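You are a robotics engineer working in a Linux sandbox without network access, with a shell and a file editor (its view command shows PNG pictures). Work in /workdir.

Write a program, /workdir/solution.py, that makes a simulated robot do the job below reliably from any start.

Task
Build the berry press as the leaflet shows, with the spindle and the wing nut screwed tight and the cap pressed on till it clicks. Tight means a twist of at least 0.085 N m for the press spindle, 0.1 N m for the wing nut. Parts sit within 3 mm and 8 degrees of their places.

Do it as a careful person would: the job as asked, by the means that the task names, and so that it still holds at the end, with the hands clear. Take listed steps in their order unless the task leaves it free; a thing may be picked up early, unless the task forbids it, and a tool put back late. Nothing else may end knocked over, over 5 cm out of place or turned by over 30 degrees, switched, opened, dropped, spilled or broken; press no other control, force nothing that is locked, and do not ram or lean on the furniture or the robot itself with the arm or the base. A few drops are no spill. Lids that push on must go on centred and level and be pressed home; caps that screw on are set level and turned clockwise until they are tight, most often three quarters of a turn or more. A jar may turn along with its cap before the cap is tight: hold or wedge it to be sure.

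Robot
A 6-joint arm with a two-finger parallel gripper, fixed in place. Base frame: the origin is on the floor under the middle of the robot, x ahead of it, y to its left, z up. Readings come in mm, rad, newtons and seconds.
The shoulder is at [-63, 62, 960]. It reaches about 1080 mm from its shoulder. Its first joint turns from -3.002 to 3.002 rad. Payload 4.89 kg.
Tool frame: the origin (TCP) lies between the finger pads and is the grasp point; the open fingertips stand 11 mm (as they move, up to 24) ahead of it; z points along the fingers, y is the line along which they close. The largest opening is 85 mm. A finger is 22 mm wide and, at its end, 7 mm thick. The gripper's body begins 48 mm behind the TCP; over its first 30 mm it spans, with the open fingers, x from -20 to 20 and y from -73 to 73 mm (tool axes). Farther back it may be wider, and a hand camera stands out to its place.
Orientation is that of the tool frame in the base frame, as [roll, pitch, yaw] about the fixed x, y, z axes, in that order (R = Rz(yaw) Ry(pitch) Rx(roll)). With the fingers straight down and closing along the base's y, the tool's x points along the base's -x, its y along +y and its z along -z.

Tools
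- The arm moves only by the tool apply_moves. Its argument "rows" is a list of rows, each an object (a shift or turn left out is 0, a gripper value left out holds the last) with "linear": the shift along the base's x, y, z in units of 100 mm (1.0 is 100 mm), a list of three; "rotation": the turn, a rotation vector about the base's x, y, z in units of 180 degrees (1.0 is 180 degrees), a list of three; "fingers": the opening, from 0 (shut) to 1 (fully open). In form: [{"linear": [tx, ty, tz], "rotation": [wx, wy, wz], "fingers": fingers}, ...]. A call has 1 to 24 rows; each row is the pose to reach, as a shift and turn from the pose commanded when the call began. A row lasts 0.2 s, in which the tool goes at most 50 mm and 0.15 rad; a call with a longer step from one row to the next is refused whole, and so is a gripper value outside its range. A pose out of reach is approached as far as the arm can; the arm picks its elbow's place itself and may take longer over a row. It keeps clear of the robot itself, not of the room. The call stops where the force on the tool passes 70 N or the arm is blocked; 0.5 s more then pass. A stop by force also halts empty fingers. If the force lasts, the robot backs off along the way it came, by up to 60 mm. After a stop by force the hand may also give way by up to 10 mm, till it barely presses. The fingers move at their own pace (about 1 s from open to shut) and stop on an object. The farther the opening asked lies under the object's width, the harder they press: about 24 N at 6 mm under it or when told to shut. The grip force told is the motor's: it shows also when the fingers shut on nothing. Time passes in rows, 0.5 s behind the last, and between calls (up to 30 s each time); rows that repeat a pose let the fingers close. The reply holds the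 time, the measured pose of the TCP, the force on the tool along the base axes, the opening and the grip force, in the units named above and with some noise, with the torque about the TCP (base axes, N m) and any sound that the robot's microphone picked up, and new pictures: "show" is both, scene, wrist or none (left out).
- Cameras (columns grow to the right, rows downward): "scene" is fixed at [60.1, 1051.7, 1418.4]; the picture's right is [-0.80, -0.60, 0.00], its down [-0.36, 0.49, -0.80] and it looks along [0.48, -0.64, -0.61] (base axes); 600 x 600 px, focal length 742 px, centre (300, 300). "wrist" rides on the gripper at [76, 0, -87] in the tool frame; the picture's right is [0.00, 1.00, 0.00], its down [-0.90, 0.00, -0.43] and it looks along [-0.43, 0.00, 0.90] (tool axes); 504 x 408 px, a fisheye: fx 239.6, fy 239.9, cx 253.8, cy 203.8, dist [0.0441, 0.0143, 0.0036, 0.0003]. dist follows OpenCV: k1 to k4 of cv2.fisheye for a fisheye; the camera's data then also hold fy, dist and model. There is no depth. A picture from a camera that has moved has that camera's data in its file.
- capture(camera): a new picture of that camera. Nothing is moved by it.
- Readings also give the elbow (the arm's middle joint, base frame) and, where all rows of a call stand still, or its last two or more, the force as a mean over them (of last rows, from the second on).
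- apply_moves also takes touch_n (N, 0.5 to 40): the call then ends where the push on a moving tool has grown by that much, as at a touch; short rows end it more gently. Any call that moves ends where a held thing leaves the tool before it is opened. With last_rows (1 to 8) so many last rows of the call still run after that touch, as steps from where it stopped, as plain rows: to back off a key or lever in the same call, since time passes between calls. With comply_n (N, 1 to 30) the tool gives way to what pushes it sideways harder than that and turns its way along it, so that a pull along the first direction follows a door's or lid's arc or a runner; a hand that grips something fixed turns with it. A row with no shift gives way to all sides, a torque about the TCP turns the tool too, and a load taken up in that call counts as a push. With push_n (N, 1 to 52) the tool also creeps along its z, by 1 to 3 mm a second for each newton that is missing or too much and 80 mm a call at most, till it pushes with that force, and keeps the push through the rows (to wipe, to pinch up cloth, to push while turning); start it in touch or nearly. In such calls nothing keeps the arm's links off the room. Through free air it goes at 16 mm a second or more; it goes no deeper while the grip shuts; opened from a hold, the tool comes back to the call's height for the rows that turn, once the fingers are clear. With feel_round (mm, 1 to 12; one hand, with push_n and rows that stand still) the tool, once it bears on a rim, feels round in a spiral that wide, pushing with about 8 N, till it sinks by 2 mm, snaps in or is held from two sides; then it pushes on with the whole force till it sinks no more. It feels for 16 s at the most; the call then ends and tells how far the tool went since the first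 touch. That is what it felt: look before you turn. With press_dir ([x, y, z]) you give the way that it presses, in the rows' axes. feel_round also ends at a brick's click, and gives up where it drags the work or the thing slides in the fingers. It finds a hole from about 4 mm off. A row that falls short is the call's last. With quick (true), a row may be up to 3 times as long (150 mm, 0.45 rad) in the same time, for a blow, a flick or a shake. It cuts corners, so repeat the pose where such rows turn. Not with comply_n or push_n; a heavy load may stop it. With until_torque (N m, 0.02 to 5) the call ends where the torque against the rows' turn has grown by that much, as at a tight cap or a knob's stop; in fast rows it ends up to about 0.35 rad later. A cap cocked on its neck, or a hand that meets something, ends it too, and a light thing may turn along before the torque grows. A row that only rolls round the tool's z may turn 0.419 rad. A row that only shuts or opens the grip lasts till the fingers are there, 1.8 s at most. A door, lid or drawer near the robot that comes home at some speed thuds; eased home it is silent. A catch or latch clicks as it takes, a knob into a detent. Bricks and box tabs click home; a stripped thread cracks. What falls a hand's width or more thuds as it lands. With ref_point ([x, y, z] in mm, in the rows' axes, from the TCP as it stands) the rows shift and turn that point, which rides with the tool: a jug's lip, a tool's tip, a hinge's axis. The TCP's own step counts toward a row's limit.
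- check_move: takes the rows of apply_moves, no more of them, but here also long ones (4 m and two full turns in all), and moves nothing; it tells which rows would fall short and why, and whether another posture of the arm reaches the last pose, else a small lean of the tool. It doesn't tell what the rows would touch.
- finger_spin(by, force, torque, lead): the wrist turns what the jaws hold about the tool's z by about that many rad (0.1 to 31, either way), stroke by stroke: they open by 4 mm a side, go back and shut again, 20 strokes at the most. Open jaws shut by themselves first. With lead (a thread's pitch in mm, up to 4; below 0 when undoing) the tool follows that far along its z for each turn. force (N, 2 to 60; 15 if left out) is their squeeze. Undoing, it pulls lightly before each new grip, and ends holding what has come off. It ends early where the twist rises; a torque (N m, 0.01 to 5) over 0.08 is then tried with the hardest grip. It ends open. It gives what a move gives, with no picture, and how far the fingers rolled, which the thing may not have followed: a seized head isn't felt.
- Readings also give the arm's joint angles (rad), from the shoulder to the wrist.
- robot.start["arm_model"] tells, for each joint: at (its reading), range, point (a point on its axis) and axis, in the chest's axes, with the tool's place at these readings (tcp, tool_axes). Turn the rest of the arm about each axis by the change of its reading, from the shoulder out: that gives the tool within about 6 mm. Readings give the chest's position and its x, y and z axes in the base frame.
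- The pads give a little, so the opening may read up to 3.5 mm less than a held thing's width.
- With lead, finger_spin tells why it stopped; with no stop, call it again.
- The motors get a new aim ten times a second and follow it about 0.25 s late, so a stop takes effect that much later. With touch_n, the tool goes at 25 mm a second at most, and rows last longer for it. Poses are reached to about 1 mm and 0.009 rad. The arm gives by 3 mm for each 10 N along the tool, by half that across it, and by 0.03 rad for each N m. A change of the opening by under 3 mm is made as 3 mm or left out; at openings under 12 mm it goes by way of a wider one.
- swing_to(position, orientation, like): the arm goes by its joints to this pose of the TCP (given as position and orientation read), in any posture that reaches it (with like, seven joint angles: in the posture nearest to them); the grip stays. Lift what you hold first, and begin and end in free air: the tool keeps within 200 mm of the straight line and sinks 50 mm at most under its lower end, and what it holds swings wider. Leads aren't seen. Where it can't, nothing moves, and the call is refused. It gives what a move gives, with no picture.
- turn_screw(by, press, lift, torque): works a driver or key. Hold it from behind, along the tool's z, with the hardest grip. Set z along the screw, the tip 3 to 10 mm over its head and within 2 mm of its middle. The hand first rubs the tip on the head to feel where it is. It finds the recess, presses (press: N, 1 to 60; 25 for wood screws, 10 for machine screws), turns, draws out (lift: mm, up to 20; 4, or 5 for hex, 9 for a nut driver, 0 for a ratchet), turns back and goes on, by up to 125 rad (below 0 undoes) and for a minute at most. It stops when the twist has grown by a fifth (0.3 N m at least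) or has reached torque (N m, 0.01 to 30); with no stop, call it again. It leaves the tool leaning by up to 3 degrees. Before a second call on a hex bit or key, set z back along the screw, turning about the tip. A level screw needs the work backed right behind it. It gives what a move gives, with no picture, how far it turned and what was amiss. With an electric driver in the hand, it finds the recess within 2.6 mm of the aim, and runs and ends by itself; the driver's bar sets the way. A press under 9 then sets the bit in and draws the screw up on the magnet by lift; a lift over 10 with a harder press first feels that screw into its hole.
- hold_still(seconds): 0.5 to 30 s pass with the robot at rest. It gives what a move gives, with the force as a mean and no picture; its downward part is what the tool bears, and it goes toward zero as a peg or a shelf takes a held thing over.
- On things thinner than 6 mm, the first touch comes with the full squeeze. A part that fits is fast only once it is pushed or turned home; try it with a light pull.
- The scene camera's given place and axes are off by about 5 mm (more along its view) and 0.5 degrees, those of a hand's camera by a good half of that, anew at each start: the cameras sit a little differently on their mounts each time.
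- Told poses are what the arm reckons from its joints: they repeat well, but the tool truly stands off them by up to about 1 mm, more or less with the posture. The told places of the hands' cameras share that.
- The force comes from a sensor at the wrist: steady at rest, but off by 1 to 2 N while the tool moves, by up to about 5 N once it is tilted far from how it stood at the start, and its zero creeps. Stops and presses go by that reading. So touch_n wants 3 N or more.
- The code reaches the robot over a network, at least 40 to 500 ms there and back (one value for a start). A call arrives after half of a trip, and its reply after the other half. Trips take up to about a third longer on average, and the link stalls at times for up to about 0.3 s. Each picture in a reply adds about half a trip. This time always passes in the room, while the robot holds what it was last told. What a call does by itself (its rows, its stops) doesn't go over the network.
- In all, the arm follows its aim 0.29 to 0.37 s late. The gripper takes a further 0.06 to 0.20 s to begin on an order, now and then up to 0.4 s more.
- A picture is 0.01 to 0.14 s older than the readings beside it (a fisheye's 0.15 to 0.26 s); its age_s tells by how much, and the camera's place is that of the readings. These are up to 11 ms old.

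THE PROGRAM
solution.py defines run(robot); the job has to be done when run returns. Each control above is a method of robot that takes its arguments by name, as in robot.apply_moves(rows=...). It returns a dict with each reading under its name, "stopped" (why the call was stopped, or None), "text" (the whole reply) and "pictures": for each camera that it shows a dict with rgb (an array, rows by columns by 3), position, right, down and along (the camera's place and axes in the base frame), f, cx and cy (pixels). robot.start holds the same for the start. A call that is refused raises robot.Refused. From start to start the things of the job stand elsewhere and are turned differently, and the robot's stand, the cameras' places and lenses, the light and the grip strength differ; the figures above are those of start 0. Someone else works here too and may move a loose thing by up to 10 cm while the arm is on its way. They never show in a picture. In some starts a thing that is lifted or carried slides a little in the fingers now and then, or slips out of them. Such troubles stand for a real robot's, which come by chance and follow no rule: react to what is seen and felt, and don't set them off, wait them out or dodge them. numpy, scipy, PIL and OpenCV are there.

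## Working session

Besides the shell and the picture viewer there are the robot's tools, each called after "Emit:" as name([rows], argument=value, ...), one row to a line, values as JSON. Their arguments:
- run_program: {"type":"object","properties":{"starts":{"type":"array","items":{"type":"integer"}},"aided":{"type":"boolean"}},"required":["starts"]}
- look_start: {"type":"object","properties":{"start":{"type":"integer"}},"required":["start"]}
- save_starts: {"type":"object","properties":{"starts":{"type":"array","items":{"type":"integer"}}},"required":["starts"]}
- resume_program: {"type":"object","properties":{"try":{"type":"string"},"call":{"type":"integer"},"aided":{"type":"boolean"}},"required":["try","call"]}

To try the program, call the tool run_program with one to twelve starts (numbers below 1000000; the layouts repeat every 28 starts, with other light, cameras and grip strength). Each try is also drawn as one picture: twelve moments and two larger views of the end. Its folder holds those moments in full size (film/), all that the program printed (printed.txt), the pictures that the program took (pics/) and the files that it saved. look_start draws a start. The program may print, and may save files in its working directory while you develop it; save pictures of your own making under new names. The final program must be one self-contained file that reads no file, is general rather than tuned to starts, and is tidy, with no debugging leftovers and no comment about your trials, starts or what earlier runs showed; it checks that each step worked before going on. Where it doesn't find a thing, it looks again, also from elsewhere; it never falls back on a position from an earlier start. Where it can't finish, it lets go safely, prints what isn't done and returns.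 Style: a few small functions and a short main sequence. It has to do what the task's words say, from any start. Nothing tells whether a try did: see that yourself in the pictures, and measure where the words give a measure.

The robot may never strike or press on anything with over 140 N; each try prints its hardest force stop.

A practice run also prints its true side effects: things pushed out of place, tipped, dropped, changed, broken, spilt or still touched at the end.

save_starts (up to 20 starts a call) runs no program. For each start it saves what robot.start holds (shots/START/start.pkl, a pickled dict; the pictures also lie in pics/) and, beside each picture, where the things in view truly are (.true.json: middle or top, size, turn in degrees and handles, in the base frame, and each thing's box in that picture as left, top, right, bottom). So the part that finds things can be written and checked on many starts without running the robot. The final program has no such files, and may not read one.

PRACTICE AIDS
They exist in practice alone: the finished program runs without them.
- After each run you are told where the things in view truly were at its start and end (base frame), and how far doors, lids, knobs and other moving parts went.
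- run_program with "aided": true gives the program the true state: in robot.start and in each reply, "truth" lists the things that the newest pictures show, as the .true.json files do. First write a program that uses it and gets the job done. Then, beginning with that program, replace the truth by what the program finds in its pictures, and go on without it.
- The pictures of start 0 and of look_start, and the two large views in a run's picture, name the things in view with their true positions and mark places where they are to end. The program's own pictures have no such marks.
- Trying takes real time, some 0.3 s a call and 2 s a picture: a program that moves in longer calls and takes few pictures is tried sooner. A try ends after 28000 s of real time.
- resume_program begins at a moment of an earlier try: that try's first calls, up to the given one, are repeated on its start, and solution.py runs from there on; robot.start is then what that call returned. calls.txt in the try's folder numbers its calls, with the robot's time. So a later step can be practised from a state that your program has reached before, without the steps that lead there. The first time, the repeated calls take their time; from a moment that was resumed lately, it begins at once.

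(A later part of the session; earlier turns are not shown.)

```bash
cd /workdir; for s in 170 173 178 182; do echo "== $s"; sed -n '/FAULT/,$p' runs/036_start$s/trace.txt | grep -v "measure True \(pan\|plate\|block\|washer\|cap\|wing\)\|nut ends\|cap ends\|stayed pan\|mark False" | awk '!(/measure False/ && / s (-|0\.0|0\.1[0-4])/)' | sed 's/^\[ *[0-9.]* //; s/  */ /g; s/ d\[.*r\[[^]]*\]//; s/F \[.*\] o/o/' | cut -c1-105 | head -24; done
```

```text
== 170
c261] FAULT drop False spindle at [598. 465. 880.] pan [549. 534. 750.]
c262] call apply_moves {} stopped: None heard: thud [592.2, 474.7, 992.0] o 39.2 []
Trying again: the spindle slipped out of the fingers.
c281] measure False spindle [569.3 363.4 763.7] yaw -64.3 tilt 97.8 s 0.16 [0.14, 0.16]
c315] measure False spindle [385.7 -23.8 748.6] yaw -162.2 tilt 97.1 s 0.17 [0.15, 0.19]
c319] measure False spindle [370.5 88.4 747. ] yaw 89.9 tilt 90.0 s 0.15 [0.17, 0.12]
c323] measure False spindle [384.3 166.3 756.9] yaw -90.0 tilt 90.0 s 0.16 [0.15, 0.17]
c351] measure False spindle [383.7 118.4 756.9] yaw 90.1 tilt 90.0 s 0.15 [0.21, 0.09]
c355] measure True spindle [417.6 389.1 742.8] yaw 140.8 tilt 90.3 s 0.21 [0.15, 0.27]
c355] grip w 14 yaw 90 lean 40 gap -7.6 | yaw 90 lean 50 gap 10.0 | cost 0 1 6211
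c355] grip w 139.0 yaw -180 lean 0 gap -2.6 | yaw 60 lean 0 gap 2.2 | cost 0 2 1796
c358] stayed spindle True s 0.21
c359] feel 2.5 touch [ 0.1 -0.2] o 85.2
Trying again: the fingers missed the spindle.
c408] measure False spindle [418.2 483.3 742. ] yaw 53.8 tilt 90.0 s 0.21 [0.14, 0.28]
c442] measure False spindle [384.4 182.5 756.9] yaw -90.1 tilt 90.0 s 0.19 [0.19, 0.18]
c470] measure False spindle [386.5 125.3 746.9] yaw 90.0 tilt 90.0 s 0.16 [0.22, 0.1]
c474] measure False spindle [383.5 37. 756.9] yaw 90.1 tilt 90.0 s 0.20 [0.22, 0.18]
c478] measure False spindle [417.9 625.8 741.9] yaw -143.1 tilt 89.8 s 0.22 [0.15, 0.3]
Trying again: the spindle was not found.
c542] measure False spindle [386.8 160.8 746.9] yaw -90.3 tilt 90.0 s 0.15 [0.12, 0.18]
c570] measure False spindle [386.6 238.5 746.9] yaw -90.0 tilt 90.0 s 0.18 [0.15, 0.2]
c574] measure False spindle [386.6 145.2 746.9] yaw -90.1 tilt 90.0 s 0.17 [0.16, 0.17]
c578] measure False spindle [417.9 483.3 743.5] yaw 144.5 tilt 90.7 s 0.21 [0.14, 0.28]
== 173
c260] FAULT drop False spindle at [575. 335. 880.] pan [519. 421. 750.]
c261] call apply_moves {} stopped: None heard: thud [569.9, 343.0, 991.7] o 39.2 []
Trying again: the spindle slipped out of the fingers.
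c302] measure False spindle [324.3 65.2 738.8] yaw 177.2 tilt 93.2 s 0.16 [0.18, 0.13]
c306] measure False spindle [324.5 -0.9 736.1] yaw 61.5 tilt 90.4 s 0.16 [0.15, 0.16]
c310] measure True spindle [366.6 198.7 746.8] yaw 90.0 tilt 90.0 s 0.31 [0.41, 0.18]
c310] grip w 14 yaw 90 lean 50 gap -6.3 | yaw 90 lean 40 gap 10.0 | cost 0 2 6743
c310] grip w 139.0 yaw -0 lean 17 gap 1.4 | yaw -60 lean 17 gap -3.1 | cost 18 0 49
c312] stayed spindle True s 0.24
c313] feel -0.4 [-0.1 -0.2] o 85.1
Trying again: the fingers missed the spindle.
c400] measure False spindle [323.7 72.2 740.2] yaw 94.9 tilt 91.3 s 0.17 [0.16, 0.16]
c404] measure True spindle [366.5 340.7 746.9] yaw -89.9 tilt 90.0 s 0.31 [0.44, 0.15]
c404] grip w 14 yaw 90 lean 50 gap -6.4 | yaw 90 lean 40 gap 10.0 | cost 0 2 6403
c404] grip w 139.0 yaw -180 lean 17 gap 1.5 | yaw 30 lean 17 gap 1.5 | cost 18 329 49
c407] stayed spindle False s 0.18
Trying again: the spindle has moved.
c414] measure False spindle [366.9 340.7 746.9] yaw -90.0 tilt 90.0 s 0.29 [0.13, 0.44]
c452] measure False spindle [367.8 248.9 740. ] yaw 176.1 tilt 87.6 s 0.22 [0.2, 0.23]
c460] measure False spindle [387.1 269.6 755.2] yaw -118.2 tilt 94.2 s 0.25 [0.24, 0.24]
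c492] measure False spindle [389.2 275.5 747. ] yaw -90.0 tilt 90.0 s 0.20 [0.26, 0.14]
c496] measure False spindle [367.4 430.7 742.8] yaw -92.3 tilt 90.7 s 0.23 [0.19, 0.26]
c500] measure False spindle [367.9 509. 741.1] yaw -101.0 tilt 89.7 s 0.20 [0.14, 0.27]
Trying again: the spindle was not found.
== 178
c260] FAULT drop False spindle at [605. 295. 876.] pan [565. 420. 750.]
c261] call apply_moves {} stopped: None heard: thud [602.7, 303.3, 991.9] o 38.8 []
Trying again: the spindle slipped out of the fingers.
c302] measure False spindle [366.3 197.7 746.9] yaw 90.1 tilt 90.0 s 0.28 [0.12, 0.41]
c306] measure False spindle [367.2 440.2 741.5] yaw -130.3 tilt 90.2 s 0.25 [0.21, 0.29]
c310] measure False spindle [559.9 293.3 732.4] yaw -169.2 tilt 76.5 s 0.20 [0.1, 0.29]
c342] measure False spindle [366.3 339.6 746.9] yaw -90.0 tilt 90.0 s 0.28 [0.43, 0.11]
c346] measure False spindle [366.9 302. 741. ] yaw 55.4 tilt 89.9 s 0.24 [0.16, 0.31]
Trying again: the spindle was not found.
c390] measure False spindle [559.8 298.6 735.6] yaw -135.1 tilt 80.0 s 0.20 [0.2, 0.18]
c394] measure True spindle [365.8 348.3 746.8] yaw -89.8 tilt 90.0 s 0.23 [0.3, 0.15]
c394] grip w 14 yaw -90 lean 40 gap -6.2 | yaw -90 lean 50 gap 10.0 | cost 0 2 7258
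c394] grip w 139.0 yaw -180 lean 34 gap 1.4 | yaw -30 lean 34 gap 1.5 | cost 36 73 46
c397] stayed spindle True s 0.20
c398] feel -0.4 [ 0.6 -0. ] o 85.2
c399] call apply_moves {} stopped: stopped in row 1: the held thing left the tool; the commanded pose is 
Trying again: the fingers missed the spindle.
c438] measure False spindle [403.2 275.5 746.9] yaw 5.1 tilt 90.0 s 0.17 [0.26, 0.09]
c468] measure False spindle [561.8 300.2 746.9] yaw -169.8 tilt 90.0 s 0.19 [0.21, 0.17]
c472] measure False spindle [366.8 339.7 742.7] yaw -54.3 tilt 91.2 s 0.34 [0.42, 0.24]
c476] measure False spindle [367.1 282.6 740.9] yaw 55.3 tilt 89.9 s 0.22 [0.15, 0.27]
c504] measure False spindle [367.5 608.6 740.6] yaw -128.5 tilt 90.3 s 0.22 [0.27, 0.17]
c508] measure False spindle [367.3 339.9 740.7] yaw -123.1 tilt 90.8 s 0.36 [0.26, 0.43]
c512] measure False spindle [367.2 490.1 741.5] yaw -121.2 tilt 90.1 s 0.21 [0.16, 0.25]
== 182
c263] FAULT drop False spindle at [457. 533. 880.] pan [431. 585. 750.]
c264] call apply_moves {} stopped: None heard: thud [451.9, 543.6, 991.7] o 38.7 []
Trying again: the spindle slipped out of the fingers.
c271] measure True spindle [466.2 516.6 749.9] yaw 108.1 tilt 0.0 s 0.24 [0.29, 0.18]
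c271] grip w 14 yaw 108 lean 0 gap 7.0 | yaw 42 lean 0 gap 10.0 | cost 0 1 4
c273] stayed spindle True s 0.29
c274] feel 0.1 [0.3 0.2] o 28.2
c276] FAULT drop False spindle at [460. 528. 880.] pan [431. 585. 750.]
Trying again: the spindle slipped out of the fingers.
c296] measure False spindle [518.6 391.3 746.9] yaw 112.7 tilt 90.0 s 0.17 [0.15, 0.19]
c366] measure False spindle [279.3 778.7 812. ] yaw -167.8 tilt 95.0 s 0.21 [0.06, 0.37]
c374] measure False spindle [277. 709. 811.2] yaw -126.1 tilt 101.6 s 0.21 [0.35, 0.08]
Trying again: the spindle was not found.
c400] measure True spindle [468. 540.4 756.9] yaw -67.6 tilt 90.0 s 0.25 [0.26, 0.22]
c400] grip w 14 yaw 112 lean 40 gap 2.1 | yaw -180 lean 50 gap 10.0 | cost 1 2 40
c402] stayed spindle False s 0.07
Trying again: the spindle has moved.
c420] measure True spindle [452.6 531.5 772.8] yaw -150.9 tilt 91.9 s 0.22 [0.27, 0.16]
c420] grip w 14 yaw 113 lean 40 gap 8.5 | yaw -180 lean 52 gap 10.0 | cost 1 2 1
c422] stayed spindle False s 0.03
Trying again: the spindle has moved.
c428] measure True spindle [452.5 532.5 771.8] yaw -149.0 tilt 96.4 s 0.31 [0.22, 0.37]
c428] grip w 14 yaw -65 lean 40 gap 6.4 | yaw -0 lean 56 gap 10.0 | cost 21 1 12
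c430] stayed spindle False s 0.20
```

```bash
cd /workdir && ls && cat mk.sh && wc -l src/*.py && diff -r w/src_035 src
```

```text
mk.sh
pics
runs
shots
solution.py
src
start0
w
#!/bin/bash
cd /workdir; cat src/[0-9]*.py > solution.py; [ "$1" = final ] || cat w/trace.py $1 >> solution.py; python3 -m pyflakes solution.py 2>/dev/null; python3 -c "import ast;ast.parse(open('/workdir/solution.py').read())"; wc -l solution.py
  129 src/1_geometry.py
  162 src/2_parts.py
  354 src/3_vision.py
  114 src/4_arm.py
  241 src/5_bench.py
  341 src/6_build.py
 1341 total
diff -r w/src_035/2_parts.py src/2_parts.py
28a29
>     mark: tuple = ()                # x and the range of z at which a stud or a thread tells its ends apart
99c100
<              holder=box(-9, 9, 16, 0, 8, top_only=True), rests=(0, 1.49), waist=60)
---
>              holder=box(-9, 9, 16, 0, 8, top_only=True), rests=(0, 1.49, PI), waist=60, mark=(7, 44, 57))
104c105,106
<                (Hold((0, 0, 88), 14, ANY_YAW, leans=(0,)),), holder=tube(14, 0, 0, 12))
---
>                tuple(Hold((0, 0, z), 14, ANY_YAW, cost, (0,)) for z, cost in ((88, 0), (116, AWKWARD))),
>                holder=tube(14, 0, 0, 12), rests=(0, PI / 2, PI), waist=80, mark=(0, 82, 128))
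diff -r w/src_035/3_vision.py src/3_vision.py
6a7
> CERTAIN = 0.33  # the same as SURE for a lying stave, which any long edge resembles
296a298,319
> def orient_by_mark(views, part):
>     """A stave or the spindle with its ends the right way round: the colour changes along the stud or the thread."""
>     def contrast(way):
>         pixels = [view.project(apply(way.pose, lines)) for view in views]
>         changes = sum((np.diff(sample(view.image, along), axis=0) ** 2).sum() for view, along in zip(views, pixels))
>         return changes * (3 + way.pose[2, 2])   # in doubt, it is upright
> 
>     x, low, high = part.kind.mark
>     lines = np.linspace([(-x, 0, low), (x, 0, low)], [(-x, 0, high), (x, 0, high)], 40)
>     return max(part, end_for_end(part), key=contrast)
> 
> 
> def propped_spindle(views, pan):
>     """The likeliest way in which the spindle leans on the basket's top, from outside or from within."""
>     ways = [(65, 92, -lean) for lean in (0.3, 0.45, 0.6, 0.75)] + [(37, 70, lean) for lean in (0.2, 0.35, 0.5, 0.65)]
>     poses = [pan.pose @ spin(turn) @ frame((radius, 0, 92), skew * UP) @ frame(turn=(0, lean, 0))
>              @ frame(-rise / np.cos(lean) * UP) for radius, rise, lean in ways
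>              for turn in np.arange(0, 2 * PI, 10 / radius) for skew in (-0.5, -0.25, 0, 0.25, 0.5)]
>     views = nearest_views(views, pan)
>     return best(fit(views, Thing(SPINDLE, pose), (5, 5, 4, 12, 12, 0)) for pose in poses)
> 
> 
315c338
<         found = best([found] + leaning + beside)
---
>         found = best([found] + leaning + beside + ([fit_free(guess)] if 0.2 < guess.slant < 1 else []))
317c340,341
<     if kind.holder:     # fallen, it may lie across something, or be rolled over by its stud
---
>     if kind.holder:     # fallen, it may reach further either way, lie across something or be rolled over by its stud
>         guess = best(fit_free(Thing(kind, guess.pose @ frame(along * UP))) for along in (-16, -8, 0, 8, 16))
diff -r w/src_035/5_bench.py src/5_bench.py
112c112
<             self.unload(self.load.taken_at)
---
>             self.unload(raised(self.arm.pose, self.load.taken_at[2, 3] - self.arm.pose[2, 3]))
199c199,200
<         if found.score < SURE or weakest < 0.45 * found.score or self.is_sunk(found):
---
>         needed = CERTAIN if thing.kind is STAVE and found.lies else SURE
>         if found.score < needed or weakest < 0.45 * found.score or self.is_sunk(found):
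201c202,204
<         if thing.kind is NUT:
---
>         if thing.kind.mark:
>             found = orient_by_mark(views, found)
>         elif thing.kind is NUT:
215c218,222
<             for guess in self.search(Sweep(self.survey(places), *area), {thing.kind: 3}, thing):
---
>             views = self.survey(places)
>             guesses = self.search(Sweep(views, *area), {thing.kind: 3}, thing)
>             if thing.kind is SPINDLE:
>                 guesses.append(propped_spindle(views, self.pan))
>             for guess in sorted(guesses, key=lambda guess: -guess.score):
```

```bash
cd /workdir && cat src/1_geometry.py src/2_parts.py
```

```text
"""Builds the berry press: parts are found by fitting their edges to the wrist camera's pictures."""
from dataclasses import dataclass
from functools import cached_property, lru_cache
from itertools import islice, product

import cv2
import numpy as np
from numpy.linalg import inv, norm
from scipy.spatial.transform import Rotation

PI = np.pi
UP = np.array([0.0, 0.0, 1.0])


# ---------------------------------------------------------------- geometry (mm, rad, 4 x 4 poses)

def frame(at=(0, 0, 0), turn=(0, 0, 0)):
    pose = np.eye(4)
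    pose[:3, :3], pose[:3, 3] = Rotation.from_rotvec(turn).as_matrix(), at
    return pose


def spin(angle):
    return frame(turn=angle * UP)


def shifted(pose, by):
    return frame(by) @ pose


def raised(pose, height):
    return shifted(pose, height * UP)


def apply(pose, points):
    return np.asarray(points) @ pose[:3, :3].T + pose[:3, 3]


def turn_of(pose):
    return Rotation.from_matrix(pose[:3, :3]).as_rotvec()


def wrap(angle, period=2 * PI):
    return (angle + period / 2) % period - period / 2


def lean_of(axis):
    """The rotation vector that takes the vertical to this axis."""
    about = np.cross(UP, axis)
    return about / max(norm(about), 1e-9) * np.arctan2(norm(about), axis[2])


def yaw_of(pose):
    return turn_of(frame(turn=-lean_of(pose[:3, 2])) @ pose)[2]


def ring(radius):
    angles = np.linspace(0, 2 * PI, int(16 + radius), endpoint=False)
    return radius / np.cos(angles[1] / 2) * np.c_[np.cos(angles), np.sin(angles)]


def oblong(x0, x1, y0, y1, yaw=0.0):
    return np.array([(x0, y0), (x1, y0), (x1, y1), (x0, y1)]) @ spin(yaw)[:2, :2].T


class Prism:
    """A convex outline, perhaps with a hole, drawn out from z0 to z1."""

    def __init__(self, outline, z0, z1, hole=None, top_only=False):
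        self.outline, self.z0, self.z1, self.inner, self.top_only = outline, z0, z1, hole, top_only
        self.normals, self.offsets = self.sides(outline)
        self.hole = None if hole is None else self.sides(hole)
        self.spacing = np.clip(np.ptp(outline, axis=0).max() / 12, 2.5, 15)
        rims = [(np.c_[o, np.full(len(o), z)]) for o in (outline, hole) if o is not None
                for z in ([z1] if top_only else [z0, z1])]
        self.rims = np.vstack([self.along(a, b) for rim in rims for a, b in zip(rim, np.roll(rim, -1, 0))])

    def placed(self, pose):
        """The same solid at an upright pose."""
        outline, hole = (o if o is None else o @ pose[:2, :2].T + pose[:2, 3] for o in (self.outline, self.inner))
        return Prism(outline, self.z0 + pose[2, 3], self.z1 + pose[2, 3], hole, self.top_only)

    @staticmethod
    def sides(outline):
        step = np.roll(outline, -1, 0) - outline
        normals = np.c_[step[:, 1], -step[:, 0]] / norm(step, axis=1)[:, None]
        return normals, (normals * outline).sum(1)

    def along(self, a, b):
        count = max(1, round(norm(b - a) / self.spacing))
        points = a + (b - a) * (np.arange(count)[:, None] + 0.5) / count
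        return np.c_[points, np.tile((b - a) / norm(b - a), (count, 1))]

    def uprights(self, corners):
        return [self.along(np.r_[corner, self.z0], np.r_[corner, self.z1]) for corner in corners]

    def edges(self, eye):
        """Points and directions of the edges and the silhouette."""
        facing = self.normals @ eye[:2] > self.offsets
        sharp = (facing != np.roll(facing, 1)) | (len(facing) == 4)
        return np.vstack([self.rims] + self.uprights([] if self.top_only else self.outline[sharp]))

    def hides(self, points, eye, slack=0.2):
        ray = eye - points
        rate = np.c_[ray[:, :2] @ self.normals.T, ray[:, 2], -ray[:, 2]] + 1e-9
        reach = -(self.excess(points) + slack) / rate
        enter = np.where(rate < 0, reach, 0).max(1).clip(0)
        leave = np.where(rate > 0, reach, 1).min(1).clip(None, 1)
        if self.hole is None:
            return enter < leave
        walls = [((points + ray * t[:, None])[:, :2] @ self.hole[0].T - self.hole[1]).max(1) for t in (enter, leave)]
        return (enter < leave) & (np.maximum(*walls) > slack)

    def excess(self, points):
        return np.c_[points[:, :2] @ self.normals.T - self.offsets, points[:, 2] - self.z1, self.z0 - points[:, 2]]

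    def distance(self, points):
        outside = self.excess(points).max(1)
        if self.hole is None:
            return outside
        return np.maximum(outside, (self.hole[1] - points[:, :2] @ self.hole[0].T).min(1))


def tube(radius, bore, z0, z1, **options):
    return Prism(ring(radius), z0, z1, ring(bore) if bore else None, **options)


def box(x0, x1, half_width, z0, z1, **options):
    return Prism(oblong(x0, x1, -half_width, half_width), z0, z1, **options)


# ---------------------------------------------------------------- the kit (origins: middle of the underside)

TABLE_TOP, BOARD_TOP = 740.0, 750.0
AWKWARD = 200       # the cost from which a grip only serves to move a part to a better place


@dataclass(frozen=True)
class Hold:
    """Where the fingertips go on a part, the width between them, and the yaws of the tool that fit there."""
    tips: tuple
    width: float
    yaws: tuple = (0, PI)
    cost: float = 0.0
    leans: tuple = (0, -0.2, 0.2, -0.4, 0.4)


@dataclass(eq=False)
class Kind:
    name: str
    solids: list
    period: float = 0.0             # the turn about z after which it looks the same; 0 if it is round
    holds: tuple = ()
    leans: tuple = ()               # tilts at which it may rest against the board's edge
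    holder: Prism = None            # what it stands in on the board
    rests: tuple = (0,)             # tilts about its y at which it can rest: upright, on its side, upside down
    waist: float = 0.0              # the height at which it is taken to be turned up
    mark: tuple = ()                # x and the range of z at which a stud or a thread tells its ends apart

    @cached_property
    def points(self):
        boxes = [solid for solid in self.solids if len(solid.outline) == 4]
        corners = [np.insert(solid.outline, 2, z, 1) for solid in boxes for z in (solid.z0, solid.z1)]
        uprights = [edge[:, :3] for solid in boxes for edge in solid.uprights(solid.outline)]
        return np.vstack(corners + [solid.rims[:, :3] for solid in self.solids] + uprights)

    @cached_property
    def radius(self):
        return norm(self.points, axis=1).max()

    @cached_property
    def height(self):
        return self.points[:, 2].max()


@dataclass(eq=False)
class Thing:
    kind: Kind
    pose: np.ndarray
    score: float = 1.0              # how much of its outline the pictures showed; 0 once its place is in doubt

    @property
    def at(self):
        return self.pose[:3, 3]

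    @property
    def points(self):
        return apply(self.pose, self.kind.points)

    @property
    def middle(self):
        return apply(self.pose, self.kind.height / 2 * UP)

    @property
    def bottom(self):
        return min(self.points[:, 2].min(), self.at[2])

    @property
    def slant(self):
        return np.arccos(self.pose[2, 2].clip(-1, 1))

    @property
    def tilt(self):
        return min(self.kind.rests, key=lambda rest: abs(rest - self.slant))

    @property
    def lies(self):
        return 0 < self.tilt < PI

    @property
    def heading(self):
        x, y = self.pose[:2, 2] if self.lies else (self.pose[1, 1], -self.pose[0, 1])
        return np.arctan2(y, x)

    @property
    def has_heading(self):
        return self.kind.period > 0 or self.lies


ANY_YAW = tuple(np.arange(12) * PI / 6)
SOCKETS = [Prism(oblong(41, 55.7, -13.8, 13.8, k * PI / 5), 24, 39, oblong(43.2, 53.5, -11.6, 11.6, k * PI / 5),
                 top_only=True) for k in range(10)]
SPOUT = [Prism(oblong(x - 1.3, x + 1.3, -93.5, -74), 20, 33.7, top_only=True) for x in (-12.7, 12.7)]
RIM_AND_BOSS = [tube(74.3, 70.7, 0, 34, top_only=True), tube(11.4, 5, 20, 34, top_only=True)]
PAN = Kind("pan", RIM_AND_BOSS + SPOUT + SOCKETS, 2 * PI)
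STAVE = Kind("stave", [box(-4.5, 4.5, 11, 0, 68), box(-2.5, 2.5, 9, 68, 70, top_only=True),
                       box(-8.5, 8.5, 2.5, 48, 53, top_only=True)], PI,
             (Hold((0, 0, 56), 22, cost=5), Hold((0, 0, 56), 9, (PI / 2, -PI / 2))),
             holder=box(-9, 9, 16, 0, 8, top_only=True), rests=(0, 1.49, PI), waist=60, mark=(7, 44, 57))
HOOP = Kind("hoop", [tube(58, 55, 0, 14), box(57, 80, 6, 0, 14), box(-80, -57, 6, 0, 14)], PI,
            (Hold((71, 0, 2), 12, (0,)), Hold((-71, 0, 2), 12, (PI,)),      # best with the camera over the ring
             Hold((71, 0, 2), 12, (PI,), 80), Hold((-71, 0, 2), 12, (0,), 80)))
SPINDLE = Kind("spindle", [tube(4, 0, 0, 12), tube(7, 0, 12, 130), tube(4, 0, 130, 139)], 0,
               tuple(Hold((0, 0, z), 14, ANY_YAW, cost, (0,)) for z, cost in ((88, 0), (116, AWKWARD))),
               holder=tube(14, 0, 0, 12), rests=(0, PI / 2, PI), waist=80, mark=(0, 82, 128))
PLATE = Kind("plate", [tube(38.5, 0, 0, 12), tube(15, 7.5, 12, 66)], 0,
             (Hold((0, 0, 52), 29.5, ANY_YAW, leans=(0,)),), leans=(0.16,))
BLOCK = Kind("block", [Prism(oblong(-30, 30, -14, 14), 0, 14, ring(7.6))], PI,
             (Hold((0, 0, 2), 28), Hold((0, 0, 2), 60, (PI / 2, -PI / 2), 100)))
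WASHER = Kind("washer", [tube(14, 7.6, 0, 8)], 0, (Hold((0, 0, 1.5), 27.5, ANY_YAW),), leans=(0.45, 0.75))
NUT = Kind("wing nut", [tube(13, 7.6, 0, 16), box(12, 41, 3.5, 4, 15), box(-41, -12, 3.5, 4, 15)], PI,
           tuple(Hold((0, 0, z), 26, cost=cost, leans=(0,)) for z, cost in ((2, 0), (5, 30), (11.5, AWKWARD))),
           rests=(0, PI), waist=6)
CAP = Kind("cap", [tube(10.5, 0, 0, 18.5)], 0, (Hold((0, 0, 6), 21.6, ANY_YAW),), rests=(0, PI / 2, PI), waist=9.25)
KIT = {HOOP: 1}, {SPINDLE: 1}, {PLATE: 1}, {STAVE: 10}, {BLOCK: 2}, {NUT: 1, CAP: 1, WASHER: 1}   # lookalikes together

TABLE = Thing(Kind("table", [box(0, 1400, 1400, -40, 0, top_only=True)]), frame(TABLE_TOP * UP))
BOARD = Kind("board", [box(-143.5, 143.5, 368, -40, 10, top_only=True)], PI)
LEAFLET = Kind("leaflet", [box(0.47 * z - 125, 125, 250, z, z + 25) for z in range(0, 250, 25)])


def fingertips(opening):
    """How far the fingertips stand ahead of the TCP."""
    return np.interp(opening, [0, 20, 40, 60, 85], [24, 23.7, 22, 19, 11])


@lru_cache
def gripper(opening):
    tip, inner = fingertips(opening), opening / 2
    halves = [(11, inner, inner + 8, tip - 22, tip), (11, inner, inner + 15, tip - 40, tip - 22),
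              (14, inner + 2, inner + 34, tip - 60, tip - 38), (19, inner + 2, max(inner + 30, 64), -70, tip - 58)]
    fingers = [Prism(oblong(-x, x, y0, y1, yaw), z0, z1) for x, y0, y1, z0, z1 in halves for yaw in (0, PI)]
    return Kind("gripper", fingers + [box(-20, 20, 45, -80, -48), box(-58, 50, 45, -290, -80)])


CAMERA = Kind("camera", [box(45, 98, 16, -115, -83)])
WRIST = Kind("wrist", [Prism(oblong(-150, 0, -190, 55), -50, 50)])


def gap(a, b, enough):
    """About the least distance between two things, if it is under enough."""
    least = enough
    for p, q in ((a, b), (b, a)):
        points, (low, high) = apply(inv(q.pose), p.points), (q.kind.points.min(0), q.kind.points.max(0))
        points = points[((points > (*low[:2] - enough, -np.inf)) & (points < high + enough)).all(1)]
        if len(points):
            least = min(least, *(solid.distance(points).min() for solid in q.kind.solids))
    return least


def apart(kind, pose, other):
    """How far any point of a part moves from one pose to the other."""
    return norm(apply(pose - other, kind.points), axis=1).max()


def overlap(a, b):
    """Whether the middle of one thing lies on the other, as seen from above."""
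    def covers(thing, solid, place):
        height = apply(thing.pose, (solid.z0 + solid.z1) / 2 * UP)[2]
        return solid.distance(apply(inv(thing.pose), [(*place[:2], height)])) < (2 if a.lies or b.lies else 8)
    return any(covers(p, solid, q.middle) for p, q in ((a, b), (b, a)) for solid in p.kind.solids)
```

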